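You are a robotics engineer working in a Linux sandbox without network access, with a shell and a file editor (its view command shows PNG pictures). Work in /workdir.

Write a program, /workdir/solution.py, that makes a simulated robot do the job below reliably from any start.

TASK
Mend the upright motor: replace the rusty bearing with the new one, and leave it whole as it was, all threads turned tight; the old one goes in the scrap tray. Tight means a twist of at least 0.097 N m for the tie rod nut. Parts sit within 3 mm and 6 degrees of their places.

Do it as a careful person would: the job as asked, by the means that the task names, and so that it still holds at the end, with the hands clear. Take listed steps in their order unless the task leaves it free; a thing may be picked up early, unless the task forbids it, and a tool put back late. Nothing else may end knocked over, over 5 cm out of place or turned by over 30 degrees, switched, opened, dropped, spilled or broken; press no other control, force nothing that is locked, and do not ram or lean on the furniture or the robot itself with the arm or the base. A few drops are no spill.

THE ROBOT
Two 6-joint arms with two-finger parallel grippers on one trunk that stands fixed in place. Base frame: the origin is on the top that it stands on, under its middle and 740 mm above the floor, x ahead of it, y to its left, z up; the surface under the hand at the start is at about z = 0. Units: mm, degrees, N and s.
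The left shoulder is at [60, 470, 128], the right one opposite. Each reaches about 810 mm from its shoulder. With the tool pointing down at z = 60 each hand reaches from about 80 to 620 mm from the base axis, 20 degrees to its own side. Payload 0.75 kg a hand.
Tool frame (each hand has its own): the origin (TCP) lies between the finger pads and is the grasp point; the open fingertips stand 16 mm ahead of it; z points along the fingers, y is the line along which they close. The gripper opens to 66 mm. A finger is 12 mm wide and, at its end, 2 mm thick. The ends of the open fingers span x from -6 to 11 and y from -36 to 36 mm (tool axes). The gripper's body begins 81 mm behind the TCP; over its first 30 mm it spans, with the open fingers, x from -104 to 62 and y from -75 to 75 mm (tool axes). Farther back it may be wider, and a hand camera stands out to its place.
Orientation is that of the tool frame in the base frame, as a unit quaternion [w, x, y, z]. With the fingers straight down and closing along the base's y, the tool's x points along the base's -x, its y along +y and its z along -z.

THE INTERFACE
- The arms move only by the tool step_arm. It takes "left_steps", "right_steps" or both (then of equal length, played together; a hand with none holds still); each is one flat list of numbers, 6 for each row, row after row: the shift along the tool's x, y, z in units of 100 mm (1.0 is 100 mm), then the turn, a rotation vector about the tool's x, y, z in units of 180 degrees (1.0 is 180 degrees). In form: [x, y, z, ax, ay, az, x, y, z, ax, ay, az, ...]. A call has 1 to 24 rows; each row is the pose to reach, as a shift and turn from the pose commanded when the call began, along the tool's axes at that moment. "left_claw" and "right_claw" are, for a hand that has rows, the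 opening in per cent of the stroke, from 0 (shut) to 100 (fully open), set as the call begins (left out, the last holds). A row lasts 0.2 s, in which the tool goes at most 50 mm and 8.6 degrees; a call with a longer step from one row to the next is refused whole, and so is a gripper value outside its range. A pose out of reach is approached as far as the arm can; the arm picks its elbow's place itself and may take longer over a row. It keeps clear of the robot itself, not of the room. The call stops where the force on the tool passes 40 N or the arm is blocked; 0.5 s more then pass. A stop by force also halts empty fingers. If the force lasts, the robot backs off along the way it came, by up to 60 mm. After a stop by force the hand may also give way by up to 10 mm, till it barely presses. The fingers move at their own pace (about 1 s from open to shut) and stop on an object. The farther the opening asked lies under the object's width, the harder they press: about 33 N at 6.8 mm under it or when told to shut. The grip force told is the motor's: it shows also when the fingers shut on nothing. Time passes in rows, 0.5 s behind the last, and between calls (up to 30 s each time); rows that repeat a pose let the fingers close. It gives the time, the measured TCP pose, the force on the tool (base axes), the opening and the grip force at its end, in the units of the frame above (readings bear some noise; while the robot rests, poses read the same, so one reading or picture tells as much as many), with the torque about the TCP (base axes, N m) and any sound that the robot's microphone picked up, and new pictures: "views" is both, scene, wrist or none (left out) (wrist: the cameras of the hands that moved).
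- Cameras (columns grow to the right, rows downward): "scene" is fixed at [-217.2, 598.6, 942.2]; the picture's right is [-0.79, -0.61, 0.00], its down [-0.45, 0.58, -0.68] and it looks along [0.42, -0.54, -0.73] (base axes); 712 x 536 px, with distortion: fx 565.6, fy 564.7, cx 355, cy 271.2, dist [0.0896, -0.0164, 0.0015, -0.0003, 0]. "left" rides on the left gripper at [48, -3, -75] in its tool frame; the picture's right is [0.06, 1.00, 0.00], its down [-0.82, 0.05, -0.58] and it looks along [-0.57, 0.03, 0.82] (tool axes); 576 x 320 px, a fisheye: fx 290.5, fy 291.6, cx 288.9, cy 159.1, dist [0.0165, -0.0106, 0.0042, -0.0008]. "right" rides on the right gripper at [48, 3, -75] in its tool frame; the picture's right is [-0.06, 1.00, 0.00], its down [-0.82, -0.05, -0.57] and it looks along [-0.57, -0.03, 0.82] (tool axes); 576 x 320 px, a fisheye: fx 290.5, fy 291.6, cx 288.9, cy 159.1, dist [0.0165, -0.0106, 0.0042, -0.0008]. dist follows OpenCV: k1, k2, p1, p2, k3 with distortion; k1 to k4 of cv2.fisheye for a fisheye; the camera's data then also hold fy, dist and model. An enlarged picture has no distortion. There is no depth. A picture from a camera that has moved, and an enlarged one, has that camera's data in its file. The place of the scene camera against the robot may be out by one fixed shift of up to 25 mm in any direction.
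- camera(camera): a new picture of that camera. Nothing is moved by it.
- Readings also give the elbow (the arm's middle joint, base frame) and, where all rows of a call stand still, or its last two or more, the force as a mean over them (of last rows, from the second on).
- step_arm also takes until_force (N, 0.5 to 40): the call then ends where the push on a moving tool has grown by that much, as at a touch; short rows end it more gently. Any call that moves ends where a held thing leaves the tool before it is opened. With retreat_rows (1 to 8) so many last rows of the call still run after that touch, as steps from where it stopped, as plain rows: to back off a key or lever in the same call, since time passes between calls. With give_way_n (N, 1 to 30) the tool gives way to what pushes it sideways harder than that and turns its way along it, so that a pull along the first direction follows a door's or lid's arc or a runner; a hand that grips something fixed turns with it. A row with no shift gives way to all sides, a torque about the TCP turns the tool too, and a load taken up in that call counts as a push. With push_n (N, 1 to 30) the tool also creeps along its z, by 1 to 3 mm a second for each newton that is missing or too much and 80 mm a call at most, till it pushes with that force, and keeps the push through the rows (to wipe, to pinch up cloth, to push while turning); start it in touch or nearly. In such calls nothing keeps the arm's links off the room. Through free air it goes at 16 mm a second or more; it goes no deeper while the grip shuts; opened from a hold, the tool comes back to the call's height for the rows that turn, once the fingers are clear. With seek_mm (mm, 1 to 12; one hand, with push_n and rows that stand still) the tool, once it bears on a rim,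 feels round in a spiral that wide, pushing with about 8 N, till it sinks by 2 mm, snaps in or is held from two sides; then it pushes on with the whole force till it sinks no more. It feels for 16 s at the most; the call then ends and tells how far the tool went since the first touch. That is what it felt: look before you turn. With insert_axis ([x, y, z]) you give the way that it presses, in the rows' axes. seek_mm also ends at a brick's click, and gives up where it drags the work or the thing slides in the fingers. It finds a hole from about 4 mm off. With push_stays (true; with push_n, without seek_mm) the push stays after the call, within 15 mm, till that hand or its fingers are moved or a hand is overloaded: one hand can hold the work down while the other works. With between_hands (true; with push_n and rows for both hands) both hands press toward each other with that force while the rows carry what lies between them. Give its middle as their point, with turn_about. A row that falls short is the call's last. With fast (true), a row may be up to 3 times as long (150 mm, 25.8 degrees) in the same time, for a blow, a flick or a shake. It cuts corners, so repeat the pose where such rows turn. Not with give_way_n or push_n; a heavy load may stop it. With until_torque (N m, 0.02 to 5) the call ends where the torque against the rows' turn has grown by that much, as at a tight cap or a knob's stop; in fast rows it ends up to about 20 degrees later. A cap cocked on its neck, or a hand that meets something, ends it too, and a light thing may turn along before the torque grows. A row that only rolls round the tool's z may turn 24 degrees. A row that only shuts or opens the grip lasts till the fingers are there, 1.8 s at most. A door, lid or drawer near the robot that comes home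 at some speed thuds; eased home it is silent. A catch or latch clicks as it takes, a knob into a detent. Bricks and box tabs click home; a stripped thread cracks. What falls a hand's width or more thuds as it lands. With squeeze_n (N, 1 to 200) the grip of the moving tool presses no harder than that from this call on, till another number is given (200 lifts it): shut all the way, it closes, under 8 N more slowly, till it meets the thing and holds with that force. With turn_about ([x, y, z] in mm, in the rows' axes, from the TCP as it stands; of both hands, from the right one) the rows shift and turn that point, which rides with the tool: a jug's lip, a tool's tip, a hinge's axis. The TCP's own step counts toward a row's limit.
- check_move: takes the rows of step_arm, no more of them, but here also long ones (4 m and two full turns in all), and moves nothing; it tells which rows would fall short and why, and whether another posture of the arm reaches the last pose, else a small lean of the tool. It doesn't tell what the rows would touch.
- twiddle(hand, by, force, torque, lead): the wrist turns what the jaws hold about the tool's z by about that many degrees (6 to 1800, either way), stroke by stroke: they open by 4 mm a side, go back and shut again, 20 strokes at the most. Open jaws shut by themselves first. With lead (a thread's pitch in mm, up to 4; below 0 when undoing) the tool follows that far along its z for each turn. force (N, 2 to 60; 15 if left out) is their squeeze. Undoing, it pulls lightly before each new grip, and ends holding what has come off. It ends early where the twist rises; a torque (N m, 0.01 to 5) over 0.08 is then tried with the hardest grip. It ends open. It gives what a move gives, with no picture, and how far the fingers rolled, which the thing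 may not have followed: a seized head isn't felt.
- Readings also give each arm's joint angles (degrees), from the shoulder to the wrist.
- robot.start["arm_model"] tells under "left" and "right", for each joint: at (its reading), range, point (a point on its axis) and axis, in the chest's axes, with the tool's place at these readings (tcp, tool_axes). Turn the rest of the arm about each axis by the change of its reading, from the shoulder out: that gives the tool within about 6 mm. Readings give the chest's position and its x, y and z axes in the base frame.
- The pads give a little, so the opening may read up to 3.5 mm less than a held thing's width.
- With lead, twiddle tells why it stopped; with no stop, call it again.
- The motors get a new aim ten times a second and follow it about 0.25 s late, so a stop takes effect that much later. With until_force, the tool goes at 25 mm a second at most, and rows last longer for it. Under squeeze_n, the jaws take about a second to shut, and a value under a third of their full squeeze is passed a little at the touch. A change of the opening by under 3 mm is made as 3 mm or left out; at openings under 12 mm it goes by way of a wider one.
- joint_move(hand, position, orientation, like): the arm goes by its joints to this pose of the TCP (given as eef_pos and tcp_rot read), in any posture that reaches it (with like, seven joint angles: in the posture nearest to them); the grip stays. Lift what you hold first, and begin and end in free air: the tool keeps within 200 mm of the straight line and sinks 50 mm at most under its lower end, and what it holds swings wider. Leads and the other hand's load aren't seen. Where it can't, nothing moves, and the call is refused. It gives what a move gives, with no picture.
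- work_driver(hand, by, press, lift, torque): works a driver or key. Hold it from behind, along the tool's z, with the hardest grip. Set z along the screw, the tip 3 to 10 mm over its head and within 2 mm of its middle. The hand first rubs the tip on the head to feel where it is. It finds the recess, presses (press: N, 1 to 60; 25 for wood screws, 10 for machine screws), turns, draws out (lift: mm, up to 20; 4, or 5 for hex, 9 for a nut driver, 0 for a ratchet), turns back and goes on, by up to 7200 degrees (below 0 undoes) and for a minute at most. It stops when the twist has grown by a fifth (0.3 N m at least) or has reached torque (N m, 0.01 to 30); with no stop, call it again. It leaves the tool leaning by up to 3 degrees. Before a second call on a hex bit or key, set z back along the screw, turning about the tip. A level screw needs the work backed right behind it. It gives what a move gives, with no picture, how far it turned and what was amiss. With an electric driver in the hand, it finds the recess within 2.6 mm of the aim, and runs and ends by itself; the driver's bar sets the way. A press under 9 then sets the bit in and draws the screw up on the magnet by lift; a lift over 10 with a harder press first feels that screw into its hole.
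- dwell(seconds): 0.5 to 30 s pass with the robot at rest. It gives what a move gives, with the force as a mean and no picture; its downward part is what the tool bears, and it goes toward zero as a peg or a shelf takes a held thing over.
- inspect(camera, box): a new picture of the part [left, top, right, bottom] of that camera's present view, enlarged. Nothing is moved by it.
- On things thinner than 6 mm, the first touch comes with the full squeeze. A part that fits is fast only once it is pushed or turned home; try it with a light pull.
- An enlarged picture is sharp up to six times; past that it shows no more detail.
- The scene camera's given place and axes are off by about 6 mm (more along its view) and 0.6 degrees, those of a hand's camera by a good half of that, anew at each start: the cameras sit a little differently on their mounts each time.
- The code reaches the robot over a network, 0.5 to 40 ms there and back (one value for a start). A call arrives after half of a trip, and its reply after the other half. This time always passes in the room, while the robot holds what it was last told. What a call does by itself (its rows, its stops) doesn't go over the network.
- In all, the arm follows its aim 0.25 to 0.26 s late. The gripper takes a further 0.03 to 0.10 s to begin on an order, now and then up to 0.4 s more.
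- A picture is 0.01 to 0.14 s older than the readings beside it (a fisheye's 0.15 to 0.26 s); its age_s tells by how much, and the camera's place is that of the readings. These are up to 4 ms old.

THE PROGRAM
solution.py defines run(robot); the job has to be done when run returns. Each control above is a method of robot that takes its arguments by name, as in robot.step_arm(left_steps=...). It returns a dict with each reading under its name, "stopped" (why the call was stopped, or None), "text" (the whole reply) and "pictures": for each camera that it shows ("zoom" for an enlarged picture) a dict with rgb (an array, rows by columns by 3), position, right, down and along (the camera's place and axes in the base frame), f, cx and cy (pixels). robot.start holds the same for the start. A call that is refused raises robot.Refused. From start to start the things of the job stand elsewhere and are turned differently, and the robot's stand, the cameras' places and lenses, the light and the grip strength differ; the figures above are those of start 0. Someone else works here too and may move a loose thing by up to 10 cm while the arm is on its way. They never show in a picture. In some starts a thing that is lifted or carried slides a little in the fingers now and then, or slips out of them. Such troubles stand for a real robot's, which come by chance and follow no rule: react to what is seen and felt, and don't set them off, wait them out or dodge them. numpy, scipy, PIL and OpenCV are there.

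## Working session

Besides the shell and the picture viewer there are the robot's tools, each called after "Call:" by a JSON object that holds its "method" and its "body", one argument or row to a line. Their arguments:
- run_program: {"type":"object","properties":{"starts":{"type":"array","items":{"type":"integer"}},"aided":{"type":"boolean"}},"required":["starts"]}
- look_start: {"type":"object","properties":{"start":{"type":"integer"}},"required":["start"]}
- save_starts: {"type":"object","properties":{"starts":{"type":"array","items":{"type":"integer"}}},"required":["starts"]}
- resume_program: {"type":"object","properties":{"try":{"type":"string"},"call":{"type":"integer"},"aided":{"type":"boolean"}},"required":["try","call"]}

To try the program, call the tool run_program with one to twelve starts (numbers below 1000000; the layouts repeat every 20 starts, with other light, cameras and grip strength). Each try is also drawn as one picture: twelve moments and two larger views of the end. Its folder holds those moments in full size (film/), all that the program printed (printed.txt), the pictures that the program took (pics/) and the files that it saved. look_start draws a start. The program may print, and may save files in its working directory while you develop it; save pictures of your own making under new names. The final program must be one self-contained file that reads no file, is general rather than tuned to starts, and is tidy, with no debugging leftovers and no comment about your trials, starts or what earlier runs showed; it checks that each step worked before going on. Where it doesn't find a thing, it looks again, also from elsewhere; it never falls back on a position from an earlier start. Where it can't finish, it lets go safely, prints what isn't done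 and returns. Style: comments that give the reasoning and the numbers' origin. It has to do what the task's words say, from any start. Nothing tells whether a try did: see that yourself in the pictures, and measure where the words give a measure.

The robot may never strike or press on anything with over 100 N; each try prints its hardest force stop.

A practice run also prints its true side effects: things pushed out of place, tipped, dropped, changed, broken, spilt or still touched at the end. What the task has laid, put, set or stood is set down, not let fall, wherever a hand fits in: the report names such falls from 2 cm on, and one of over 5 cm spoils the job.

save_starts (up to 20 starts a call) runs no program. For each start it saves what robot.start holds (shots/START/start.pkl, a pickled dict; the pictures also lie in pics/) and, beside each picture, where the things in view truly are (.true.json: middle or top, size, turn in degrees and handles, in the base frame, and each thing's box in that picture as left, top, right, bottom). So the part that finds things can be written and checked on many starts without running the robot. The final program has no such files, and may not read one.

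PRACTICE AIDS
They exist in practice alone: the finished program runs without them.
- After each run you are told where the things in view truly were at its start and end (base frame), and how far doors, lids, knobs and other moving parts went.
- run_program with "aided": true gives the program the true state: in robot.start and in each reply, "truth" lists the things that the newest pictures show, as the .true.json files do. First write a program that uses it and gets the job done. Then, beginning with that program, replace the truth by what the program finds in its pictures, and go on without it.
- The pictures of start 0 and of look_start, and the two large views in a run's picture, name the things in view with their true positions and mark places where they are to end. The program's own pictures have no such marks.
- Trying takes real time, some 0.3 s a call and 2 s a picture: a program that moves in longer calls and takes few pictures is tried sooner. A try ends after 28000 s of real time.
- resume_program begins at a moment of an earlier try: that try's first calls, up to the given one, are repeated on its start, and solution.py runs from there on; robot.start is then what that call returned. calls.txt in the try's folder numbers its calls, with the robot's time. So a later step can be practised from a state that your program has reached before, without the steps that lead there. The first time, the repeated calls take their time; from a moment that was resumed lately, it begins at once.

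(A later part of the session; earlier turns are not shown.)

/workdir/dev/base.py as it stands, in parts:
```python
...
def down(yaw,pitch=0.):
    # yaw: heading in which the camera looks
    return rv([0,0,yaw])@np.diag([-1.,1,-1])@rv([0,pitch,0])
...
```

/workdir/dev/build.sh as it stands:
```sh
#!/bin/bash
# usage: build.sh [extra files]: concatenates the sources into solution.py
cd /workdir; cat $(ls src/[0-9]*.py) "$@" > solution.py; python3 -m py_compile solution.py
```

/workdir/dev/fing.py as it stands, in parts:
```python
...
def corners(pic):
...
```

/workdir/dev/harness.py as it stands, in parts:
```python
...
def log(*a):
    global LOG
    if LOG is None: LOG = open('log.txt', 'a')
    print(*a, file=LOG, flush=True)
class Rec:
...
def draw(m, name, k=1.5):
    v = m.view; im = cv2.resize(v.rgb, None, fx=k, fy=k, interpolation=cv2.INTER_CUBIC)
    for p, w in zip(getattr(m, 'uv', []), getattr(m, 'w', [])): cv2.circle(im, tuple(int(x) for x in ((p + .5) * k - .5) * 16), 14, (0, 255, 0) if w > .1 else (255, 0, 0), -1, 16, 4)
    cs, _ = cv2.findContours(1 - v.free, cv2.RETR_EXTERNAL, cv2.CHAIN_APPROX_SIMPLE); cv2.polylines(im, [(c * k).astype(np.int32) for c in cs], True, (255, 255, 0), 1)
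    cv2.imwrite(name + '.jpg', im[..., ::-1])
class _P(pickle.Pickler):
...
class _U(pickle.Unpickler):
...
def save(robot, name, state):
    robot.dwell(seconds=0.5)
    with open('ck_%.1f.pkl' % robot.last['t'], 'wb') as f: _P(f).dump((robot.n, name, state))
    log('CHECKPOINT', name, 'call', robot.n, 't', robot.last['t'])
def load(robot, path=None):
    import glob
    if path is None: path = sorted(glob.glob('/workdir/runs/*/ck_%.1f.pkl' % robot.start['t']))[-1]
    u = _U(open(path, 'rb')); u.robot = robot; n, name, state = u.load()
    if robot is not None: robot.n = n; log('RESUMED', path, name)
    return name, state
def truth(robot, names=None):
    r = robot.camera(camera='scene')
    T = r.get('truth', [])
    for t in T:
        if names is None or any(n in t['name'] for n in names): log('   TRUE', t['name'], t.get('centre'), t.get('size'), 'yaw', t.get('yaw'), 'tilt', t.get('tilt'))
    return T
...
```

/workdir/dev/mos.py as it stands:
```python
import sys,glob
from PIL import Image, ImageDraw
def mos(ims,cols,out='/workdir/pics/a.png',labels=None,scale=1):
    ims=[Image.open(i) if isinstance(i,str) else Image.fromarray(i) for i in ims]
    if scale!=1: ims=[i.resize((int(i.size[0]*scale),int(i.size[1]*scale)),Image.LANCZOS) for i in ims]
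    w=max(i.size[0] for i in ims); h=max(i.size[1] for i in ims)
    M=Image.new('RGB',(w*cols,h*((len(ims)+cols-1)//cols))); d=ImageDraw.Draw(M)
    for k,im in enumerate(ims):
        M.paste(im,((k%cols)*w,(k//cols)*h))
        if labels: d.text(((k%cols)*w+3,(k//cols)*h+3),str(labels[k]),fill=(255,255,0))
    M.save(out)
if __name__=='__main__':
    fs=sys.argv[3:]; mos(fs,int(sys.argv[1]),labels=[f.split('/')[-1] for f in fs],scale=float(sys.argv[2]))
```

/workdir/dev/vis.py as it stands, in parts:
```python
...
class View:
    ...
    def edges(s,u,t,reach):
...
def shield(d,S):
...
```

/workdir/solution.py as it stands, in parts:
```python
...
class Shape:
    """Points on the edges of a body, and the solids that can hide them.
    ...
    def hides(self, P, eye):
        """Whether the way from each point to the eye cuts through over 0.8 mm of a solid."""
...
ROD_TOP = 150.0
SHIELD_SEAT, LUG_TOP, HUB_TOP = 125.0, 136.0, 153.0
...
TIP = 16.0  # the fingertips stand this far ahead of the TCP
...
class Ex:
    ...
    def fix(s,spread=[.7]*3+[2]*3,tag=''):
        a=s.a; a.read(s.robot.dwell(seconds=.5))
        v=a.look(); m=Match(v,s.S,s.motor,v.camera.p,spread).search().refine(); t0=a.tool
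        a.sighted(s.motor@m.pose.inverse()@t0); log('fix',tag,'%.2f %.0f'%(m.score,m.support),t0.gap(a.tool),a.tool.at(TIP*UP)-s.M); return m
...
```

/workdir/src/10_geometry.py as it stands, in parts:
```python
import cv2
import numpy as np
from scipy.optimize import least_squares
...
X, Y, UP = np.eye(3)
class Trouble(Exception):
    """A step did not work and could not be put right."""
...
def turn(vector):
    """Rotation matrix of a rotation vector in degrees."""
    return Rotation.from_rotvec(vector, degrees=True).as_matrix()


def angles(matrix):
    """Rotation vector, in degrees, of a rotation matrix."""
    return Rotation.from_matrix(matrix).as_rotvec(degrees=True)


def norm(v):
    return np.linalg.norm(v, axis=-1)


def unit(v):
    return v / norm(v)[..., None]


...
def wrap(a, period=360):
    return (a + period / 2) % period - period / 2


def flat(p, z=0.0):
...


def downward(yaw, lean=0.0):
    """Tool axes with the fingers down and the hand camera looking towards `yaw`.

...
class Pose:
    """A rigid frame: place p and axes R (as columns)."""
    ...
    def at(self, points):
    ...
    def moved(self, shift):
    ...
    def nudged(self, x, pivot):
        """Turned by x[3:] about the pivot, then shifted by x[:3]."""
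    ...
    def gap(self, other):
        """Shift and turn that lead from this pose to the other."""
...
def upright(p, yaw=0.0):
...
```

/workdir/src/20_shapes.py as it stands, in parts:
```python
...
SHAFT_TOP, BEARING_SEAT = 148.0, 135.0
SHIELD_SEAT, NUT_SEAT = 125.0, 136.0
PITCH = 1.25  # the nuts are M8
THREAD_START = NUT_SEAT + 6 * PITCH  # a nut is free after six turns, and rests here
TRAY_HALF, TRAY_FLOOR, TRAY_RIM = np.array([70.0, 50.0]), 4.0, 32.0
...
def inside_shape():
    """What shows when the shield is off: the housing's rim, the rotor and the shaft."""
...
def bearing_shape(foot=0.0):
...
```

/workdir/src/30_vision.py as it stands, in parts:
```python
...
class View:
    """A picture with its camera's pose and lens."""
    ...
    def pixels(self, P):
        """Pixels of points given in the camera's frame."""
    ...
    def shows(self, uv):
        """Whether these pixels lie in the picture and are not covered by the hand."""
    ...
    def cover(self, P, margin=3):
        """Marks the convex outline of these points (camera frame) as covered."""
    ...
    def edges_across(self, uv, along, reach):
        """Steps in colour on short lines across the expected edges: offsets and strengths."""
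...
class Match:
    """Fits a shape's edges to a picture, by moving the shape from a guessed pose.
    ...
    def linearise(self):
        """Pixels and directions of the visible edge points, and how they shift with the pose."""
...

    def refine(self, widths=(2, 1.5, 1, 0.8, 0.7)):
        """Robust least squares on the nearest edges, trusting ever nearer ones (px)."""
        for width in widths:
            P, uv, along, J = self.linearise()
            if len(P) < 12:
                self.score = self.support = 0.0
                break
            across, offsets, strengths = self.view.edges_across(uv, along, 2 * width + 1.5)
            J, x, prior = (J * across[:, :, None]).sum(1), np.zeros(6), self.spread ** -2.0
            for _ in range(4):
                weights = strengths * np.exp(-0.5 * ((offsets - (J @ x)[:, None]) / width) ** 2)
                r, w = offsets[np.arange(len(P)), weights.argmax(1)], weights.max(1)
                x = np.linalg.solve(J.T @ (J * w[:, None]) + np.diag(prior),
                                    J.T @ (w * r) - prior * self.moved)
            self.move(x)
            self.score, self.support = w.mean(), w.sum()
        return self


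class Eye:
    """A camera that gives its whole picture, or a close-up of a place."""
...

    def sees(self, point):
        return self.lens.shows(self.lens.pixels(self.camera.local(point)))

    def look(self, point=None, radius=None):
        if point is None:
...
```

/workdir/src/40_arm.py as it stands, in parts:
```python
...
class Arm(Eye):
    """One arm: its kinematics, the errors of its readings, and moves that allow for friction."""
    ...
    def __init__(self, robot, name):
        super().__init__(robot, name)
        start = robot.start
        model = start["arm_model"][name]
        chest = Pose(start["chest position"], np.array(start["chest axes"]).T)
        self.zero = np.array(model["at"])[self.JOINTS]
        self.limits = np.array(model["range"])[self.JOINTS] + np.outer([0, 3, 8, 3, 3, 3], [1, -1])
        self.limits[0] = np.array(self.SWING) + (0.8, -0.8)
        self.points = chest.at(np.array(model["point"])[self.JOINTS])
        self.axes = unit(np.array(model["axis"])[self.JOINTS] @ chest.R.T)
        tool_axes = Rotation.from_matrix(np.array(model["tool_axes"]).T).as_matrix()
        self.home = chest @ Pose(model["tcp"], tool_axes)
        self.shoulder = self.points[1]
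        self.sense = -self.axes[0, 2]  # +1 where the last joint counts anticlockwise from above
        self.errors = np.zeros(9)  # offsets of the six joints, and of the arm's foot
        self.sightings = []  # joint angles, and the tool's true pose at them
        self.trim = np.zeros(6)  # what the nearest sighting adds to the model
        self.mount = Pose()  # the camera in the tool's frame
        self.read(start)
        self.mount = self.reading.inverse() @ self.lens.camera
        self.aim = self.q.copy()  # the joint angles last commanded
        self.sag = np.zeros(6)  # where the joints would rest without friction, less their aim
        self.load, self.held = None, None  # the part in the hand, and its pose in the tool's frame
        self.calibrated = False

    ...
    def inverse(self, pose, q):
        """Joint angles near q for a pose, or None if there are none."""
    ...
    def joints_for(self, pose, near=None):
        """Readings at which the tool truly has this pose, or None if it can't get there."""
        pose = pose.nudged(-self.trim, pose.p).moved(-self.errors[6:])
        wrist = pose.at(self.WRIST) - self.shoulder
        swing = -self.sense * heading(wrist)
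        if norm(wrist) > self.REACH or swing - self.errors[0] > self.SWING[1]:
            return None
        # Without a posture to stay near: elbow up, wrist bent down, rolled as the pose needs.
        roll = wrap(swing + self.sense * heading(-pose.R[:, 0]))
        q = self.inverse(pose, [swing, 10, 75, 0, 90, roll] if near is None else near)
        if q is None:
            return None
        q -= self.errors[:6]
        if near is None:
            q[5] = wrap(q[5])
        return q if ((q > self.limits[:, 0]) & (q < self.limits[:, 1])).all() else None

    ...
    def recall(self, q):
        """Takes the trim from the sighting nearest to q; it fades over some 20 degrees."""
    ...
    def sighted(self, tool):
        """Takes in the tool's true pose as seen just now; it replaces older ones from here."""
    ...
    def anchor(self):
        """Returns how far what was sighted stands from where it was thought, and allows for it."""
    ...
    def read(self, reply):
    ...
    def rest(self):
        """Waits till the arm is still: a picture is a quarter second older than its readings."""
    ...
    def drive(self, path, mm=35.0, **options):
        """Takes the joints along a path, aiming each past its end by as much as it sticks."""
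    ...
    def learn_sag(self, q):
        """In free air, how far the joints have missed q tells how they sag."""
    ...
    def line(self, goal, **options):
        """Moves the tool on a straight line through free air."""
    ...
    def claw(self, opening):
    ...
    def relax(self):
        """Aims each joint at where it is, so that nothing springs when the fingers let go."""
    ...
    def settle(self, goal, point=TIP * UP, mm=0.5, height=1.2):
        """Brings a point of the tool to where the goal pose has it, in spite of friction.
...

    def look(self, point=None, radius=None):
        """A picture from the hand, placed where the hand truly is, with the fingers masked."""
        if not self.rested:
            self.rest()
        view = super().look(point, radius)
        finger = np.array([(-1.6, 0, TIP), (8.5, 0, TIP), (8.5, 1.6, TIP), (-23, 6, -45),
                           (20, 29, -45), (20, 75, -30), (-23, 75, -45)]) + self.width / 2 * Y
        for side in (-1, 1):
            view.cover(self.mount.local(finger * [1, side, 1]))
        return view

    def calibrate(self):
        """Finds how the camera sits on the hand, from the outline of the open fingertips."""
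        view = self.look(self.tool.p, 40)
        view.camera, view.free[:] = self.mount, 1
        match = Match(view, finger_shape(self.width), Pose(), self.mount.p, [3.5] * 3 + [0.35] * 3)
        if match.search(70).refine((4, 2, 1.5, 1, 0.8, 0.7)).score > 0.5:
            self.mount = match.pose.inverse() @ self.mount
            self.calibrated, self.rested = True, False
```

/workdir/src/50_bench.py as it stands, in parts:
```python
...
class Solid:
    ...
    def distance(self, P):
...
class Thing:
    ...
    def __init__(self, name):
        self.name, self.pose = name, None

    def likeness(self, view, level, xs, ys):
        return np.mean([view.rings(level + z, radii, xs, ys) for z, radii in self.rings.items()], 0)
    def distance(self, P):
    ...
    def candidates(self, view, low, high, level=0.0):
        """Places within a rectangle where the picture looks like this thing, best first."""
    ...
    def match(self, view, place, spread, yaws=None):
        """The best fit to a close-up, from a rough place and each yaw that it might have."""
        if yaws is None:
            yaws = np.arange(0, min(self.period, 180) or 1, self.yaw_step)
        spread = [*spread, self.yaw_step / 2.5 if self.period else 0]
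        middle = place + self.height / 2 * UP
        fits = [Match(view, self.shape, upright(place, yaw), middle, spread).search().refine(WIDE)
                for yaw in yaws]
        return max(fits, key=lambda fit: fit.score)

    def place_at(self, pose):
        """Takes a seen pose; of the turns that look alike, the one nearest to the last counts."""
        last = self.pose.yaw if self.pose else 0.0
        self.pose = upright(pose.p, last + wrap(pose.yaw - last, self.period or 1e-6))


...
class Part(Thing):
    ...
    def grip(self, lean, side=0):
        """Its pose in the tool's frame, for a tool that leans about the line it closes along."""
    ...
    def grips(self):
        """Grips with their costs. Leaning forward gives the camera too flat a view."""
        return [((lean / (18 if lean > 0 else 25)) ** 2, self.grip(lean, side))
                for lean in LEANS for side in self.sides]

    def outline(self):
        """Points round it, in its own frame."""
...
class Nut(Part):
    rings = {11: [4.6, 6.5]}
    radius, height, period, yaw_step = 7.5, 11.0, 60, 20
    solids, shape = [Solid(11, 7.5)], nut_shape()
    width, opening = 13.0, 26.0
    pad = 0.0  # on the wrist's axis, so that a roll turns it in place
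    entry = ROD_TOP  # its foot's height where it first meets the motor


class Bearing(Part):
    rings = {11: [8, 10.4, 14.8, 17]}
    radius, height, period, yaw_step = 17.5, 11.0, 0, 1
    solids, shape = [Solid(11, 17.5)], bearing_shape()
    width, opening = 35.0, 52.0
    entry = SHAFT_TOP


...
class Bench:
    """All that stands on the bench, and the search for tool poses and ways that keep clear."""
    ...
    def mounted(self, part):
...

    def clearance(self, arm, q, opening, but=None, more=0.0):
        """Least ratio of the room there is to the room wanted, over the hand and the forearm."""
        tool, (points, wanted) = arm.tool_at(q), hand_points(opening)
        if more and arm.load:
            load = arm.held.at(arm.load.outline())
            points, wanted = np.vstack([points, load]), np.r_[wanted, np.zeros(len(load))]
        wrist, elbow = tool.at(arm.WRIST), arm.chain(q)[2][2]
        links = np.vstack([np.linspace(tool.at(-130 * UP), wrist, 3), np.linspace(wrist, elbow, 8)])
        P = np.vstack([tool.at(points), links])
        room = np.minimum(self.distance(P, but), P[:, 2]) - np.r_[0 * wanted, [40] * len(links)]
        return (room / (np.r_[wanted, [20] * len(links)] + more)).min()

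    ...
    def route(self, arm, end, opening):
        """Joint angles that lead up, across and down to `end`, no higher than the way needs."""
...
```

```bash
cd /workdir; python3 - <<'E'
p='src/40_arm.py'; s=open(p).read()
s=s.replace("np.array(self.SWING) + (0.8, -0.8)","np.array(self.SWING) + (0.4, -0.4)")
open(p,'w').write(s)
p='src/30_vision.py'; s=open(p).read()
a=s.index("    def look(self, point=None"); 
s=s[:a]+'''    def look(self, point=None, radius=np.inf):
        lens, local = self.lens, self.camera.local(UP if point is None else point)
        half = max(lens.f[0] * radius / norm(local), lens.size[0] / 12)  # sharp up to six times
        if 2 * half > lens.size[1]:
            picture = self.robot.camera(camera=self.name)["pictures"][self.name]
        else:
            middle = np.clip(lens.pixels(local), half, lens.size - half)
            box = [int(v) for v in (*(middle - half), *(middle + half))]
            picture = self.robot.inspect(camera=self.name, box=box)["pictures"]["zoom"]
        view = View(picture)
        view.camera = self.camera
        return view
'''
s=s.replace('''    def sees(self, point):
        return self.lens.shows(self.lens.pixels(self.camera.local(point)))

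''','')
s=s.replace("def refine(self, widths=(2, 1.5, 1, 0.8, 0.7)):","def refine(self, widths=(4, 3, 2, 1.5, 1, 0.8)):")
open(p,'w').write(s)
p='src/40_arm.py'; s=open(p).read()
s=s.replace("def look(self, point=None, radius=None):","def look(self, point=None, radius=np.inf):").replace("match.search(70).refine((4, 2, 1.5, 1, 0.8, 0.7))","match.search(70).refine()")
open(p,'w').write(s)
p='src/50_bench.py'; s=open(p).read()
s=s.replace(".search().refine(WIDE)",".search().refine()")
s=s.replace("""        self.name, self.pose = name, None
""","""        self.name, self.pose = name, None
        self.near = None  # where it was last, while it is missing
""")
s=s.replace("""            if q is None:
                continue
            # Away""","""            if q is None or q[0] > arm.limits[0, 1] - 0.7:  # corrections need some room too
                continue
            # Away""")
s=s.replace('''                for lean in LEANS for side in self.sides]''','''                for lean in range(-44, 45, 4) for side in self.sides]''')
s=s.replace('''    entry = ROD_TOP  # its foot's height where it first meets the motor
''','''    entry, rest = ROD_TOP, THREAD_START  # its foot's height where it meets the motor, and stops
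''').replace('''    entry = SHAFT_TOP
''','''    entry, rest = SHAFT_TOP, BEARING_SEAT
''').replace('''    entry = ROD_TOP

''','''    entry, rest = ROD_TOP, SHIELD_SEAT

''')
s=s.replace('''    def place_at(self, pose):''','''    def close_up(self, eye, place):
        return eye.look(place + self.height / 2 * UP, 1.25 * self.radius + 7)

    def lose(self, near):
        self.pose, self.near = None, near

    def place_at(self, pose):''')
s=s.replace('''    def clearance(self''','''    def hides(self, point, eye, but):
        """Whether a known thing lies at a point, or between it and the eye."""
        return self.distance(point + np.outer(np.arange(0, 300, 3.0), unit(eye - point)), but).min() < 1

    def motor_shape(self):
        """The motor as it stands now."""
        if self.mounted(self.shield):
            return self.motor.shape
        bearings = [bearing_shape(b.pose.p[2]) for b in (self.old, self.new) if self.mounted(b)]
        return Shape(self.motor.housing, inside_shape(), *bearings)

    def clearance(self''')
open(p,'w').write(s)
E
cat > src/60_job.py <<'E'


# ---------------------------------------------------------------- looking and handling

def around(pose, turns):
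    """A pose turned about its own axis by each of these angles."""
    return [pose @ upright((0, 0, 0), yaw) for yaw in turns]


ANY_WAY = np.arange(0, 360, 15)


class Worker:
    """Finds things, takes them and puts them down. What goes wrong raises Trouble."""

    def __init__(self, robot):
        self.scene, self.bench = Eye(robot, "scene"), Bench()
        self.arms = [Arm(robot, "left"), Arm(robot, "right")]
        self.arm = self.arms[0]  # the one at work; the other is parked

    # -- moving

    def travel(self, arm, goal, claw=None):
        if arm is not self.arm:
            self.park(self.arm)
            self.arm = arm
        end = arm.joints_for(goal)
        if end is not None:
            arm.recall(end)
            end = arm.joints_for(goal, end)
        path = end is not None and self.bench.route(arm, end, max(arm.width, claw or 0))
        if not path:
            raise Trouble(f"the {arm.name} arm has no clear way to {goal.p.round()}")
        stopped = arm.drive(path, claw=claw)
        if stopped:
            raise Trouble(f"the {arm.name} arm was stopped: {stopped}")
        arm.learn_sag(end)

    def park(self, arm):
        """Out to its own side, with the fingers above the 265 mm high leaflet."""
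        self.travel(arm, Pose((285, 0.93 * arm.shoulder[1], 310), downward(0)), claw=66)

    def plan(self, grips, stops, opening, but=None, arms=None):
        arms = arms or sorted(self.arms, key=lambda arm: arm is not self.arm)
        found = self.bench.plan(arms, grips, stops, opening, but)
        if found is None:
            raise Trouble(f"no hand gets at {stops[0][0].p.round()}")
        return found

    def watch(self, point, distance, arms=None, turns=ANY_WAY):
        """Points a hand camera at a place. Returns the arm."""
        # 42 degrees off the tool's axis, the camera looks just past the fingertips.
        ahead = Pose(self.arm.mount.p + distance * turn(-42 * Y) @ UP)
        grips = [(((lean + 15) / 20) ** 2, ahead @ Pose(R=downward(0, lean).T))
                 for lean in range(-35, 16, 10)]
        arm, _, (tool,) = self.plan(grips, [around(Pose(point), turns)], 66, arms=arms)
        self.travel(arm, tool, claw=None if arm.load else 66)
        return arm

    # -- looking

    def look(self, eye, *close_up):
        """A picture in which what the hand holds is masked."""
        view = eye.look(*close_up)
        if eye is self.arm and eye.load:
            view.cover(eye.mount.local(eye.held.at(eye.load.outline())), 6)
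        return view

    def spot(self, eye, thing, near=None):
        """Searches one camera's view of the bench, and checks the likely places on close-ups."""
        bench, view = self.bench, self.look(eye)
        low, high = (bench.LOW, bench.HIGH) if near is None else (near[:2] - 130, near[:2] + 130)
        places = [place for place in thing.candidates(view, low, high)[:30]
                  if not bench.hides(place + thing.height * UP, view.camera.p, thing)]
        doubt = 1.5 + thing.radius / 20
        tilt = 3 if thing is bench.motor else 1  # the motor is what the cameras' tilts are set by
        for place in places[:4]:
            view = self.look(eye, place + thing.height / 2 * UP, 1.25 * thing.radius + 7)
            fit = thing.match(view, place, [doubt, doubt, 1.3 * doubt, tilt, tilt])
            if thing.is_it(fit):
                return fit
        return None

    def search(self, thing, skip_scene=False):
        """Looks where a thing was, then with the scene camera, then all over the bench.

        Returns the camera that has found it, and the match.
        """
        stations = [flat((x, y)) for x in (200, 60, 340) for y in (-90, 90, -280, 280)]
        if thing.near is not None:
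            stations.sort(key=lambda station: norm(station - thing.near))
        for station in [thing.near, "scene", *stations]:
            if station is None or isinstance(station, str) and skip_scene:
                continue
            try:
                eye = self.scene if isinstance(station, str) else self.watch(flat(station), 330)
            except Trouble:
                continue
            fit = self.spot(eye, thing)
            if fit:
                return eye, fit
        raise Trouble(f"the {thing.name} is nowhere to be seen")

    def find(self, thing):
        """Makes sure that a thing's place is known. What fell over its seat may be back in it."""
        if thing.pose:
            return
        near = thing.near
        if near is not None and isinstance(thing, Part):
            thing.pose = self.bench.seat(thing, thing.rest)
            if norm((near - thing.pose.p)[:2]) < 25 and self.check(self.watch(thing.pose.p, 170), thing):
                return
            thing.lose(near)
        thing.place_at(self.search(thing)[1].pose)

    def fix(self, arm, mm=2.0, degrees=0.7):
        """Sees where the hand truly is, from the motor's edges. Returns the match."""
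        motor, view = self.bench.motor, self.look(arm)
        for scale in (1, 3):
            fit = Match(view, self.bench.motor_shape(), motor.pose, view.camera.p,
                        scale * np.repeat([mm, degrees], 3)).search().refine()
            if fit.score > motor.good and fit.support > 60:
                arm.sighted(motor.pose @ fit.pose.inverse() @ arm.tool)
                return fit
        return None

    def check(self, arm, thing):
        """Takes a close look at a thing and notes its pose. False if it isn't about there."""
        place = thing.pose.p
        if isinstance(thing, Part) and self.bench.mounted(thing):
            self.fix(arm)
            place = self.bench.seat(thing, place[2]).p
            yaws = [thing.pose.yaw] if thing is self.bench.shield else None
            fit = thing.match(thing.close_up(arm, place), place, [0.3, 0.3, 3, 0.7, 0.7], yaws)
            fit = fit if fit.score > thing.good else None
        else:
            fit = self.spot(arm, thing, place)
        if fit:
            thing.place_at(fit.pose)
        else:
            thing.lose(place)
        return bool(fit)

    def check_hold(self, arm):
        """Sees how the part sits in the fingers now; it may have slid, or fallen out."""
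        part, guess = arm.load, arm.tool @ arm.held
        if arm.width < part.width - 5:
            raise Trouble(f"the {part.name} has slipped from the fingers")
        view, middle = part.close_up(arm, guess.p), guess.at(part.height / 2 * UP)
        for scale in (1, 3):
            spread = scale * np.array([1.5, 1.5, 1.5, 3, 3, 3 if part.period else 0])
            fit = Match(view, part.shape, guess, middle, spread).search(60 * scale).refine()
            if fit.score > part.good:
                arm.held = arm.tool.inverse() @ fit.pose
                return
        raise Trouble(f"the {part.name} sits askew in the fingers")

    def free_spot(self, part, arm, held):
        """A bare place on the bench that this grip can reach: roomy, yet near. Returns poses."""
        bench = self.bench
        grid = np.array([(x, y, 0.0) for x in range(90, 340, 20) for y in range(-400, 401, 20)])
        room = bench.distance(grid + 5 * UP, part) - part.radius
        costs = (np.where(room < 30, np.inf, (100 - room).clip(0) / 25)
                 + norm(grid - flat(arm.tool.p)) / 200 + (grid[:, 0] - 200).clip(0) / 60)
        for k in np.flatnonzero(np.isfinite(costs)):
            poses = around(Pose(grid[k]), ANY_WAY[::4])
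            costs[k] += bench.stance(arm, held, poses, part.opening, part)[0]
        for _ in range(8):
            place = grid[np.argmin(costs)]
            if not np.isfinite(costs.min()):
                break
            if arm.load or self.bare(place, part.radius + 25):
                return around(Pose(place), ANY_WAY)
            costs[norm(grid - place) < 45] = np.inf
        raise Trouble(f"there is no free place for the {part.name}")

    def bare(self, place, radius):
        """Whether a round patch of the bench shows no edges; shadows are too soft to count."""
        span = np.arange(-radius, radius + 1, 2.0)
        view = self.watch(place, 160 + 1.5 * radius, [self.arm]).look()
        image, shown = view.plan(0, place[0] + span, place[1] + span)
        slope = np.hypot(*(norm(cv2.Sobel(image, cv2.CV_32F, *k, scale=0.125))
                           for k in ((1, 0), (0, 1))))
        patch = np.hypot(span[None], span[:, None]) < radius
        return shown[patch].mean() > 0.75 and (slope[patch & shown] > 14).sum() < 5

    # -- taking and putting down

    def take(self, part, destination):
        """Takes a part in a grip that also serves at one of the destination's poses."""
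        for _ in range(4):
            self.find(part)
            place = part.pose
            arm, held, (tool, _) = self.plan(part.grips(), [around(place, part.alike), destination],
                                             part.opening, part)
            self.travel(arm, tool @ Pose(-45 * UP), claw=part.opening)
            if not self.check(arm, part) or norm(part.pose.p - place.p) > 12:
                continue  # it has been moved
            turned = wrap(part.pose.yaw - place.yaw, part.period or 1e-6)
            goal = tool.nudged(np.r_[part.pose.p - place.p, 0, 0, turned], place.p)
            if arm.line(goal, mm=12, until_force=25):
                raise Trouble(f"the hand has met something on its way to the {part.name}")
            if self.bench.mounted(part):
                self.fix(arm)
            arm.settle(goal, mm=0.9, height=1.5)
            self.shut(arm, part)
            self.lift(arm, part)
            return arm
        raise Trouble(f"the {part.name} is not where it was seen")

    def shut(self, arm, part):
        """The pads give by up to 3.5 mm, and a nut is 2 mm wider across its corners."""
        arm.claw(0)
        if not part.width - 4 < arm.width < part.width + 2:
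            raise Trouble(f"the fingers have missed the {part.name}")

    def lift(self, arm, part):
        """Draws a gripped part straight up until it is clear."""
        rise = part.entry + 15 - part.pose.p[2] if self.bench.mounted(part) else 25
        arm.load, arm.held = part, arm.tool.inverse() @ part.pose
        part.lose(part.pose.p)
        stopped = arm.shift(rise * UP)
        if stopped:
            raise Trouble(f"the {part.name} did not come away: {stopped}")
        self.check_hold(arm)

    def carry(self, arm, poses, height):
        """Brings the held part to so high above the easiest of these poses; returns that pose."""
        part = arm.load
        _, _, (tool,) = self.plan([(0, arm.held)], [poses], part.opening, arms=[arm])
        place = tool @ arm.held
        self.travel(arm, tool.moved(height * UP))
        return place

    def release(self, arm):
        """Lets go, and draws the hand back to where it sees the part."""
        part = arm.load
        arm.relax()
        part.pose = arm.tool @ arm.held
        part.place_at(part.pose)
        arm.claw(part.opening)
        arm.load = None
        arm.line(arm.tool @ Pose(-45 * UP), mm=12)

    def set_down(self, arm, place):
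        """Lowers the held part on to a place that it hovers over, till it bears."""
        self.check_hold(arm)
        goal = place @ arm.held.inverse()
        arm.line(goal.moved(6 * UP), mm=12, until_force=25)
        if (arm.tool @ arm.held).p[2] < place.p[2] + 11:
            arm.shift((goal.p[2] - 3 - arm.tool.p[2]) * UP)  # 3 mm too deep press with 8 N
        if (arm.tool @ arm.held).p[2] > place.p[2] + 6:
            raise Trouble(f"something is under the {arm.load.name}")
        self.release(arm)

    def insert(self, arm):
        """Puts the held part on its rod or shaft, as far as it goes without turning."""
        part, bench = arm.load, self.bench
        hover = part.entry + 14 - part.rest
        seat = self.carry(arm, around(bench.seat(part, part.rest), part.alike), hover)

        def foot():
            return (arm.tool @ arm.held).p[2]

        for _ in range(4):
            if part is not bench.shield:  # which hides the motor; earlier sightings serve then
                self.fix(arm)
            self.check_hold(arm)
            # The chamfers catch what is under 2 mm off. The last big move goes down, so that the
            # joints need not turn back after the fine setting.
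            goal = Pose(flat(seat.p, part.entry + 3), seat.R) @ arm.held.inverse()
            arm.line(goal, mm=6)
            arm.settle(goal, arm.held.p, mm=0.4, height=1.6)
            arm.shift((part.entry - 6 - foot()) * UP, mm=1.5)
            self.check_hold(arm)
            if foot() < part.entry - 2.5:
                break
            arm.line(seat.moved(hover * UP) @ arm.held.inverse(), mm=6)
        else:
            raise Trouble(f"the {part.name} does not go on")
        for push in (2, 3, 3):  # mm too deep; each presses with 2.5 N
            arm.shift((part.rest - push - foot()) * UP, mm=2)
            if foot() < part.rest + 0.8:
                break
        self.release(arm)

    def recover(self):
        """After a mishap: sets down what is still held, frees the fingers and draws back."""
        arm, part = self.arm, self.arm.load
        if part and arm.width > part.width - 5:
            arm.line(arm.tool.moved(25 * UP), mm=6, until_force=20)
            place = self.carry(arm, self.free_spot(part, arm, arm.held), 30)
            arm.line(place.moved(-2 * UP) @ arm.held.inverse(), mm=6, until_force=15)
            self.release(arm)
            return
        if part:
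            part.lose((arm.tool @ arm.held).p)
            arm.load = None
        arm.claw(min(66, max(arm.width + 14, 26)))
        arm.line(arm.tool @ Pose(-35 * UP), mm=12)


# ---------------------------------------------------------------- the job

class Repair(Worker):
    """The steps of the job. Each starts from what is known now, so that it can be repeated."""

    TIGHT = 0.17  # N m beyond the wrist's friction: 0.097 is asked, and readings scatter by 0.02
    END = 167.0  # the strokes use the last joint's range of 175 degrees up to here

    def get_ready(self):
        """Finds the motor, and sets all three cameras and both arms' readings by it."""
        bench, motor = self.bench, self.bench.motor
        for arm in self.arms:
            self.park(arm)
            arm.calibrate()
        eye, fit = self.search(motor)
        motor.place_at(Pose(flat(fit.pose.p), fit.pose.R))
        if eye is self.scene:
            eye.camera = motor.pose @ fit.pose.inverse() @ eye.camera
        bench.shield.pose = bench.seat(bench.shield)
        self.arms.sort(key=lambda arm: norm(arm.shoulder - motor.pose.p))
        self.learn(self.arms[0], anchor=True)
        self.learn(self.arms[1])
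        for part in (*bench.nuts, bench.shield):
            part.pose = bench.seat(part)

    def learn(self, arm, anchor=False):
        """Views of the motor from several sides tell the errors of an arm's readings."""
        motor, box_side = self.bench.motor, 0.0
        for turns in (ANY_WAY, *np.split(ANY_WAY, 4)):
            try:
                self.watch(flat(motor.pose.p, 135), 200 if arm.sightings else 270, [arm], turns)
            except Trouble:
                continue
            if not arm.calibrated:
                arm.calibrate()
            if not arm.sightings:  # the first view may be 50 mm and 6 degrees off
                fit = self.spot(arm, motor, motor.pose.p)
                if not fit:
                    continue
                flip = 180 * round(wrap(motor.pose.yaw - fit.pose.yaw) / 180)
                arm.sighted(motor.pose @ around(fit.pose, [flip])[0].inverse() @ arm.tool)
            fit = self.fix(arm, 3.0, 1.2)
            if fit and anchor:
                # Only the terminal box tells the motor from itself turned half round.
                flipped = Match(fit.view, fit.shape, around(fit.pose, [180])[0], fit.pivot, fit.spread)
                box_side += fit.score - flipped.refine().score
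                shift = arm.anchor()
                motor.pose = motor.pose.moved(shift)
                self.bench.shield.pose = self.bench.seat(self.bench.shield)
                self.scene.camera = self.scene.camera.moved(shift)
        if box_side < 0:
            motor.pose = around(motor.pose, [180])[0]
        if anchor and not arm.sightings:
            raise Trouble("the hand camera does not find the motor")

    # -- the nuts

    def wrench(self, nut):
        """The arm and tool pose for turning a nut: upright, or leaning as little as will do."""
        grips = [((lean / 1.5) ** 2, nut.grip(-lean)) for lean in range(14)]
        arm, _, (tool,) = self.plan(grips, [around(nut.pose, ANY_WAY)], nut.opening, nut)
        return arm, tool

    def grip_nut(self, arm, tool, nut, way):
        """Rolls back and grips the nut's flats. Returns the stroke that there is room for."""
        def stance():
            """`tool` rolled to the first pair of flats within the joint's range."""
            first = -way * self.END - arm.sense * arm.joints_for(tool)[5]
            roll = first + way * (way * (nut.pose.yaw - tool.yaw - first) % 60)
            touch = nut.pose.p + (nut.tips + 4 + 15 * np.sin(np.radians(tool.tilt))) * UP
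            return Pose(touch, tool.R @ turn(-roll * UP)) @ Pose((4 - TIP) * UP)

        def roll_to(goal):
            arm.roll(arm.sense * (arm.joints_for(goal)[5] - arm.aim[5]))

        if arm is not self.arm or norm(arm.tool.p - stance().p) > 8:
            self.travel(arm, stance() @ Pose(-30 * UP), claw=nut.opening)
        roll_to(stance())
        if not self.check(arm, nut):
            raise Trouble(f"the {nut.name} is not on its rod")
        goal = stance()
        if abs(arm.tool.gap(goal)[5]) > 10:
            roll_to(goal)
        arm.settle(goal, (0, 0, TIP - 4), mm=0.8)
        self.shut(arm, nut)
        return self.END - way * arm.sense * arm.aim[5]

    def turn_nut(self, arm, nut, by):
        arm.roll(by)
        height = np.clip(nut.pose.p[2] + by / 360 * PITCH, NUT_SEAT, THREAD_START)
        nut.pose = upright(flat(nut.pose.p, height), nut.pose.yaw + by)

    def unscrew(self, nut):
        """Undoes a nut stroke by stroke, and lays it on the bench."""
        self.find(nut)
        if not self.bench.mounted(nut):
            return
        arm, tool = self.wrench(nut)
        self.travel(arm, tool @ Pose(-60 * UP))
        spot = self.free_spot(nut, arm, tool.inverse() @ nut.pose)
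        for count in range(12):  # 7 strokes of 300 degrees come short of the 6 turns, 8 suffice
            stroke = self.grip_nut(arm, tool, nut, 1)
            last = nut.pose.p[2] > THREAD_START - 0.55 or count > 7 and nut.pose.p[2] > THREAD_START - 1.5
            arm.shift(UP)  # the nut rises by 1 mm in a stroke
            self.turn_nut(arm, nut, stroke)
            if last:
                self.lift(arm, nut)
                return self.set_down(arm, self.carry(arm, spot, 30))
            arm.claw(nut.opening)
        raise Trouble(f"the {nut.name} does not come off")

    def screw_on(self, nut):
        """Puts a nut on its rod, runs it down and feels it tight."""
        self.find(nut)
        if not self.bench.mounted(nut):
            self.insert(self.take(nut, around(self.bench.seat(nut, nut.rest), nut.alike)))
        arm, tool = self.wrench(nut)
        self.travel(arm, tool @ Pose(-30 * UP), claw=nut.opening)
        idle = []  # the twist reading is the wrist motor's, so it includes that joint's friction
        for by in (30, -6, -5, -5, -5, -5, -5):
            arm.roll(by)
            idle.append(arm.twist)
        idle = np.median(idle[2:])
        for _ in range(14):
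            stroke = self.grip_nut(arm, tool, nut, -1)
            arm.shift(-2 * UP)  # a light push lets the thread start
            # Quickly till half a millimetre, which is 150 degrees, above the seat.
            free = np.clip((nut.pose.p[2] - NUT_SEAT - 0.5) / PITCH * 360, 0, stroke)
            self.turn_nut(arm, nut, -free)
            twist, stroke = 0.0, stroke - free
            while stroke > 3 and twist < self.TIGHT:
                step = 6 if twist < 0.06 else 3  # once seated, a degree adds 0.012 N m
                self.turn_nut(arm, nut, -step)
                twist, stroke = abs(arm.twist - idle), stroke - step
                if twist >= self.TIGHT:  # a second reading guards against the scatter
                    arm.rest()
                    twist = (twist + abs(arm.twist - idle)) / 2
            arm.relax()
            arm.claw(nut.opening)
            if twist >= self.TIGHT:
                if self.check(arm, nut) and nut.pose.p[2] < NUT_SEAT + 1:
                    return arm.line(arm.tool @ Pose(-30 * UP), mm=12)
                raise Trouble(f"the {nut.name} binds before it is down")
        raise Trouble(f"the {nut.name} does not get tight")

    # -- the shield and the bearings

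    def lay_aside(self, part):
        self.find(part)
        if self.bench.mounted(part):
            arm, held, (tool,) = self.plan(part.grips(), [around(part.pose, part.alike)], 66, part)
            self.travel(arm, tool @ Pose(-60 * UP))
            spot = self.free_spot(part, arm, held)
            arm = self.take(part, spot)
            self.set_down(arm, self.carry(arm, spot, 30))

    def scrap(self, part):
        """Sets a part down in the middle of the tray, and sees that it lies there."""
        tray = self.bench.tray

        def floor():
            self.find(tray)
            return around(Pose(flat(tray.pose.p, TRAY_FLOOR)), ANY_WAY)

        def inside():
            self.find(part)
            return (np.abs(tray.pose.local(part.pose.p)) < (*(TRAY_HALF - part.radius), 12)).all()

        if floor() and inside():
            return
        arm = self.take(part, floor())
        for _ in range(4):
            place = self.carry(arm, floor(), 70)
            if self.check(arm, tray) and norm((tray.pose.p - place.p)[:2]) < 10:
                self.set_down(arm, Pose(flat(tray.pose.p, TRAY_FLOOR), place.R))
                break
        if arm.load or not self.check(arm, part) or not inside():
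            raise Trouble(f"the {part.name} is not in the tray")

    def fit(self, part):
        """Puts a bearing or the shield in its seat, and sees that it is right down."""
        arm = self.take(part, around(self.bench.seat(part), part.alike))
        self.insert(arm)
        if not self.check(arm, part) or part.pose.p[2] > part.rest + 1:
            raise Trouble(f"the {part.name} is not seated")

    def steps(self):
        bench = self.bench
        yield "find the motor", self.get_ready
        for thing in (bench.tray, bench.new):
            yield f"find the {thing.name}", partial(self.find, thing)
        for nut in bench.nuts:
            yield f"take the {nut.name} off", partial(self.unscrew, nut)
        yield "take the end shield off", partial(self.lay_aside, bench.shield)
        bench.old.pose = bench.seat(bench.old)
        yield "put the rusty bearing in the scrap tray", partial(self.scrap, bench.old)
        for part in (bench.new, bench.shield):
            yield f"put the {part.name} on", partial(self.fit, part)
        for nut in bench.nuts:
            yield f"screw the {nut.name} tight", partial(self.screw_on, nut)
E
python3 - <<'E'
p='/workdir/src/50_bench.py'; s=open(p).read()
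s=s.replace('''    def close_up(self, eye, place):''','''    def is_it(self, fit):
        return fit.score > self.good

    def close_up(self, eye, place):''')
open(p,'w').write(s)
p='/workdir/src/10_geometry.py'; s=open(p).read()
s=s.replace("import cv2\n","from functools import partial\n\nimport cv2\n")
open(p,'w').write(s)
E
cat > dev/trace.py <<'E'


# ======== tracing
DEPTH = [0]; CUR = {}; NPIC = [0]; KEEP = [True]
def fmt(x):
    if isinstance(x, Pose): return '<%s y%.1f t%.1f>' % (x.p.round(1), x.yaw, x.tilt)
    if isinstance(x, (Thing, Eye)): return x.name
    if isinstance(x, Match): return 'fit(%.2f/%.0f %s d%s)' % (x.score, x.support, fmt(x.pose), x.moved.round(1))
    if isinstance(x, np.ndarray): return str(x.round(1)) if x.size < 8 else '[..]'
    if isinstance(x, (list, tuple)): return '[%s]' % ', '.join(fmt(v) for v in x) if len(x) < 4 else '[%s..%d]' % (fmt(x[0]), len(x))
    if isinstance(x, float): return '%.2f' % x
    return str(x)[:60] if not isinstance(x, (View, Shape)) else '.'
def traced(cls, name, pre=False, post=None):
    f = getattr(cls, name)
    def g(self, *a, **k):
        head = '%s(%s)' % (name, ', '.join(fmt(x) for x in a)); ind = ' ' * DEPTH[0]
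        if pre: log('%s> %s  #%d' % (ind, head, CUR['r'].n))
        DEPTH[0] += 1; n0 = CUR['r'].n; t0 = time.process_time()
        try: out = f(self, *a, **k)
        except Trouble as e: log('%s! %s: %s' % (ind, name, e)); raise
        finally: DEPTH[0] -= 1
        if not pre or out is not None or post: log('%s%s -> %s %s (%dc %.1fs)' % (ind, '< ' + name if pre else head, fmt(out), post(self, a, out) if post else '', CUR['r'].n - n0, time.process_time() - t0))
        return out
    setattr(cls, name, g)
def st(a): return 'q%s lag%s F%s w%.1f tip%s' % (a.q.round(1), (a.aim - a.q).round(2), np.round(a.robot.last.get(a.name + '_wrist_force', [0]), 0), a.width, a.tool.at(TIP * UP).round(1)) + (' foot' + fmt(a.tool @ a.held) if a.load else '')
def dump(m, tag):
    NPIC[0] += 1; name = 'v%03d_%s' % (NPIC[0] + CUR.get('base', 0), tag.replace(' ', '_'))
    if isinstance(m, Match):
        try:
            P, uv, along, J = m.linearise(); _, o, s = m.view.edges_across(uv, along, 3); m.uv, m.w = uv, (s * np.exp(-.5 * (o / .8) ** 2)).max(1)
        except Exception: pass
        draw(m, name, 1); v = m.view
    else: v = m; cv2.imwrite(name + '.jpg', v.rgb[..., ::-1])
    if KEEP[0]:
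        import copy; w = copy.copy(v); w.image = w._edge_maps = None; w.rgb = cv2.imencode('.jpg', v.rgb, [1, 95])[1]; w.free = cv2.imencode('.png', v.free)[1]
        with open(name + '.vw', 'wb') as f: _P(f).dump((w, m.pose if isinstance(m, Match) else None))
    return name[:4]
def loadvw(path):
    v, pose = _U(open(path, 'rb')).load(); v.rgb = cv2.imdecode(v.rgb, 1); v.free = cv2.imdecode(v.free, 0); v.image = cv2.GaussianBlur(v.rgb.astype(np.float32), (0, 0), .7); return v, pose
def trace_all():
    for n in ('spot', 'search', 'find', 'free_spot', 'take', 'lift', 'carry', 'release', 'set_down', 'insert', 'recover'): traced(Worker, n, True)
    for n in ('learn',): traced(Repair, n, True, lambda s, a, o: 'err %s motor %s' % (a[0].errors, fmt(s.bench.motor.pose)))
    traced(Repair, 'wrench'); traced(Repair, 'grip_nut', False, lambda s, a, o: st(a[0]))
    traced(Repair, 'turn_nut', False, lambda s, a, o: 'tw %.2f w %.1f q6 %.1f z %.2f' % (a[0].twist, a[0].width, a[0].q[5], a[1].pose.p[2]))
    traced(Worker, 'travel', False, lambda s, a, o: st(a[0])); traced(Worker, 'bare', False, lambda s, a, o: dump(CUR['view'], 'bare'))
    traced(Worker, 'check', False, lambda s, a, o: fmt(a[1].pose))
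    def pf(s, a, o):
        m = CUR['match']; return ('' if o else 'FAILED ' + fmt(m)) + dump(m, 'fix') + ' trim%s' % a[0].trim
    traced(Worker, 'fix', False, pf)
    def ph(s, a, o): return dump(CUR['match'], 'hold') + ' %.2f held %s %s d%s ' % (CUR['match'].score, a[0].held.p, angles(a[0].held.R @ np.diag([-1, 1, -1.])).round(1), CUR['match'].moved.round(1)) + st(a[0])
    traced(Worker, 'check_hold', False, ph)
    traced(Thing, 'match', False, lambda s, a, o: s.name + ' ' + dump(o, s.name))
    traced(Thing, 'candidates', False, lambda s, a, o: ' '.join(str(p[:2].round()) for p in o[:5]) + ' ' + dump(a[0], 'wide'))
    traced(Arm, 'settle', False, lambda s, a, o: 'gap%s' % s.tool.gap(a[0]))
    traced(Arm, 'shift', False, lambda s, a, o: st(s)); traced(Arm, 'calibrate', False, lambda s, a, o: '%.2f %s' % (CUR['match'].score, s.mount.p))
    f = Match.refine
    def refine(self, *a): CUR['match'] = self; return f(self, *a)
    Match.refine = refine
    f2 = Eye.look
    def look(self, *a): CUR['view'] = f2(self, *a); return CUR['view']
    Eye.look = look
E
cat > dev/main.py <<'E'

def run(robot):
    import traceback
    robot = CUR['r'] = Rec(robot); trace_all(); first = 0
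    if robot.start['t'] > 0:
        first, job = load(robot); CUR['base'] = 500
    else: job = Repair(robot)
    for i, (name, step) in enumerate(job.steps()):
        if i < first: continue
        if i >= STOP: break
        if i and i > first: save(robot, i, job)
        log('==== STEP', i, name, '#%d' % robot.n)
        for attempt in range(TRIES):
            try: step(); break
            except Trouble as e:
                print(name, '-', e); log('TROUBLE', e); truth(robot)
                if attempt == TRIES - 1: return
                job.recover()
            except Exception: log(traceback.format_exc()); raise
        if robot.last.get('truth') is not None: truth(robot, ['nut', 'bearing', 'shield'])
    job.park(job.arm); print('done', robot.n)
E
echo "STOP, TRIES = 3, 1" > dev/opt.py; dev/build.sh dev/harness.py dev/trace.py dev/opt.py dev/main.py; python3 -m pyflakes solution.py 2>/dev/null | head
```

```text
(no output)
```

Call:
{"method": "run_program", "body": {
  "starts": [0],
  "aided": true
}}

```text
start 0: the program ran to its end; ended at 47 s after 29 calls; force stops 0; side effects: none; picture: runs/025_start0/film.png
truly, at the start (base frame, mm): ribbed end shield middle [200.0, 100.0, 139.0], turned -90.0 degrees; new bearing middle [27.0, -95.0, 6.0], turned -101.0 degrees; tie rod nut middle [200.0, 168.0, 142.0], turned -90.0 degrees; tie rod nut middle [200.0, 32.0, 142.0], turned -90.0 degrees; scrap tray top [213.0, -157.0, 4.0], turned -52.0 degrees; scrap tray middle [213.0, -157.0, 16.0], turned -52.0 degrees; leaflet middle [567.0, 304.0, 133.0], turned -88.0 degrees
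truly, at the end (base frame, mm): ribbed end shield middle [200.0, 100.0, 139.0], turned -90.0 degrees; new bearing middle [27.0, -95.0, 6.0], turned -101.0 degrees; tie rod nut middle [200.0, 168.0, 142.0], turned -90.0 degrees; tie rod nut middle [200.0, 32.0, 142.0], turned -90.0 degrees; scrap tray top [213.0, -157.0, 4.0], turned -52.0 degrees; scrap tray middle [213.0, -157.0, 16.0], turned -52.0 degrees; leaflet middle [567.0, 304.0, 133.0], turned -88.0 degrees
find the motor - the hand camera does not find the motor
```

```bash
cd /workdir; cut -c1-260 runs/025_start0/log.txt; python3 dev/mos.py 4 0.7 runs/025_start0/v*.jpg
```

```text
==== STEP 0 find the motor #0
travel(left, <[285.  437.1 310. ] y180.0 t0.0>) -> None q[  7.1 -23.   97.1   0.7 105.9   7.5] lag[ 0.92 -0.3   0.26 -0.79 -0.13  0.42] F[ 4. -2.  5.] w65.9 tip[284.1 439.5 293.8] (1c 0.0s)
calibrate() -> None 0.84 [ 46.11   0.59 -70.3 ] (2c 0.2s)
 travel(left, <[285.  437.1 310. ] y180.0 t0.0>) -> None q[  7.6 -22.6  97.3   0.5 105.6   7.6] lag[ 1.45  0.52 -1.   -1.01  0.25  1.3 ] F[-3.  2. -4.] w65.9 tip[285.7 437.7 291.5] (1c 0.0s)
travel(right, <[ 285.  -437.1  310. ] y180.0 t0.0>) -> None q[  7.1 -22.9  97.5   0.8 105.7   7.5] lag[ 0.9  -0.43 -0.11 -0.86  0.02  0.46] F[5. 2. 4.] w65.9 tip[ 284.1 -439.2  291.4] (2c 0.0s)
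calibrate() -> None 0.88 [ 51.61   4.71 -75.72] (2c 0.2s)
> search(motor)  #7
 > spot(scene, motor)  #7
  candidates(., [-50, -520], [520, 520]) -> [[192.3 110.7   0. ]..7] [192. 111.] [  36. -387.] [146. -49.] [113. 400.] [455. 194.] v001 (0c 0.1s)
  match(., [192.3 110.7   0. ], [7.50..5]) -> fit(0.59/828 <[195.  106.7  -6.1] y-0.3 t0.3> d[ 3.  -4.3 -6.1  0.2  0.3 -0.3]) motor v002 (0c 2.6s)
 < spot -> fit(0.59/828 <[195.  106.7  -6.1] y-0.3 t0.3> d[ 3.  -4.3 -6.1  0.2  0.3 -0.3])  (2c 2.7s)
< search -> [scene, fit(0.59/828 <[195.  106.7  -6.1] y-0.3 t0.3> d[ 3.  -4.3 -6.1  0.2  0.3 -0.3])]  (2c 2.7s)
> learn(left)  #9
  travel(right, <[ 285.  -437.1  310. ] y180.0 t0.0>) -> None q[  7.2 -22.6  97.2   1.  105.7   7.6] lag[ 1.92  0.46 -1.11 -1.5   0.15  1.32] F[-4. -3. -5.] w65.9 tip[ 285.6 -437.9  291.9] (1c 0.0s)
 travel(left, <[282.9 135.1 289.1] y15.0 t15.0>) -> None q[  64.4    7.3   70.5  -15.6   99.1 -103.5] lag[ 0.04 -0.75  0.5   0.18 -0.27  0.28] F[ 5. -9.  5.] w65.9 tip[284.5 133.9 274.1] (3c 0.0s)
 > spot(left, motor, [195.  106.7   0. ])  #12
  candidates(., [ 65.  -23.3], [325.  236.7]) -> [[204.4 102.8   0. ]] [204. 103.] v003 (0c 0.0s)
 travel(left, <[170.6  13.6 295.7] y-105.0 t15.0>) -> None q[ 73.6  15.8  57.5   7.5  94.  149.5] lag[ 0.19  0.29 -0.67  0.3  -0.01  0.59] F[-1.  9. -5.] w65.9 tip[167.1   8.2 278.5] (2c 0.0s)
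 > spot(left, motor, [195.  106.7   0. ])  #16
  candidates(., [ 65.  -23.3], [325.  236.7]) -> [[204.4  99.5   0. ]] [204. 100.] v004 (0c 0.0s)
 travel(left, <[288.1  82.4 295.7] y-15.0 t15.0>) -> None q[  64.8   13.1   61.1  -11.5   96.2 -132.1] lag[-0.39 -0.75  0.34 -0.13 -0.18 -0.52] F[  4. -10.   6.] w65.9 tip[290.   81.5 279.8] (2c 0.0s)
 > spot(left, motor, [195.  106.7   0. ])  #20
  candidates(., [ 65.  -23.3], [325.  236.7]) -> [[204.4  99.5   0. ]] [204. 100.] v005 (0c 0.0s)
 travel(left, <[287.8 132.2 295.7] y15.0 t15.0>) -> None q[  63.4    8.2   67.8  -15.   100.1 -105.1] lag[-0.47 -0.52  0.19 -0.13  0.36  0.32] F[  5. -10.   5.] w65.9 tip[290.9 132.1 281.2] (1c 0.0s)
 > spot(left, motor, [195.  106.7   0. ])  #23
  candidates(., [ 65.  -23.3], [325.  236.7]) -> [[204.4 102.8   0. ]] [204. 103.] v006 (0c 0.0s)
 travel(left, <[194.4 229.4 276.6] y90.0 t5.0>) -> None q[ 62.6 -12.7  94.3  -2.6 102.5 -28.2] lag[-0.23 -0.26  0.35  0.23 -0.1   0.51] F[ 3. -4.  5.] w65.9 tip[194.  231.3 262.9] (1c 0.0s)
 > spot(left, motor, [195.  106.7   0. ])  #26
  candidates(., [ 65.  -23.3], [325.  236.7]) -> [[201.1  99.5   0. ]] [201. 100.] v007 (0c 0.0s)
! learn: the hand camera does not find the motor
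TROUBLE the hand camera does not find the motor
   TRUE ribbed end shield [200.0, 100.0, 139.0] [156.0, 112.0, 28.0] yaw -90.0 tilt 0
   TRUE new bearing [27.0, -95.0, 6.0] [35.0, 35.0, 11.0] yaw -101.0 tilt 0
   TRUE tie rod nut [200.0, 168.0, 142.0] [15.0, 13.0, 11.0] yaw -90.0 tilt 0
   TRUE tie rod nut [200.0, 32.0, 142.0] [15.0, 13.0, 11.0] yaw -90.0 tilt 0
   TRUE scrap tray None [128.0, 88.0] yaw -52.0 tilt None
   TRUE scrap tray [213.0, -157.0, 16.0] [140.0, 100.0, 32.0] yaw -52.0 tilt 0
   TRUE leaflet [567.0, 304.0, 133.0] [420.0, 193.0, 265.0] yaw -88.0 tilt 0
```

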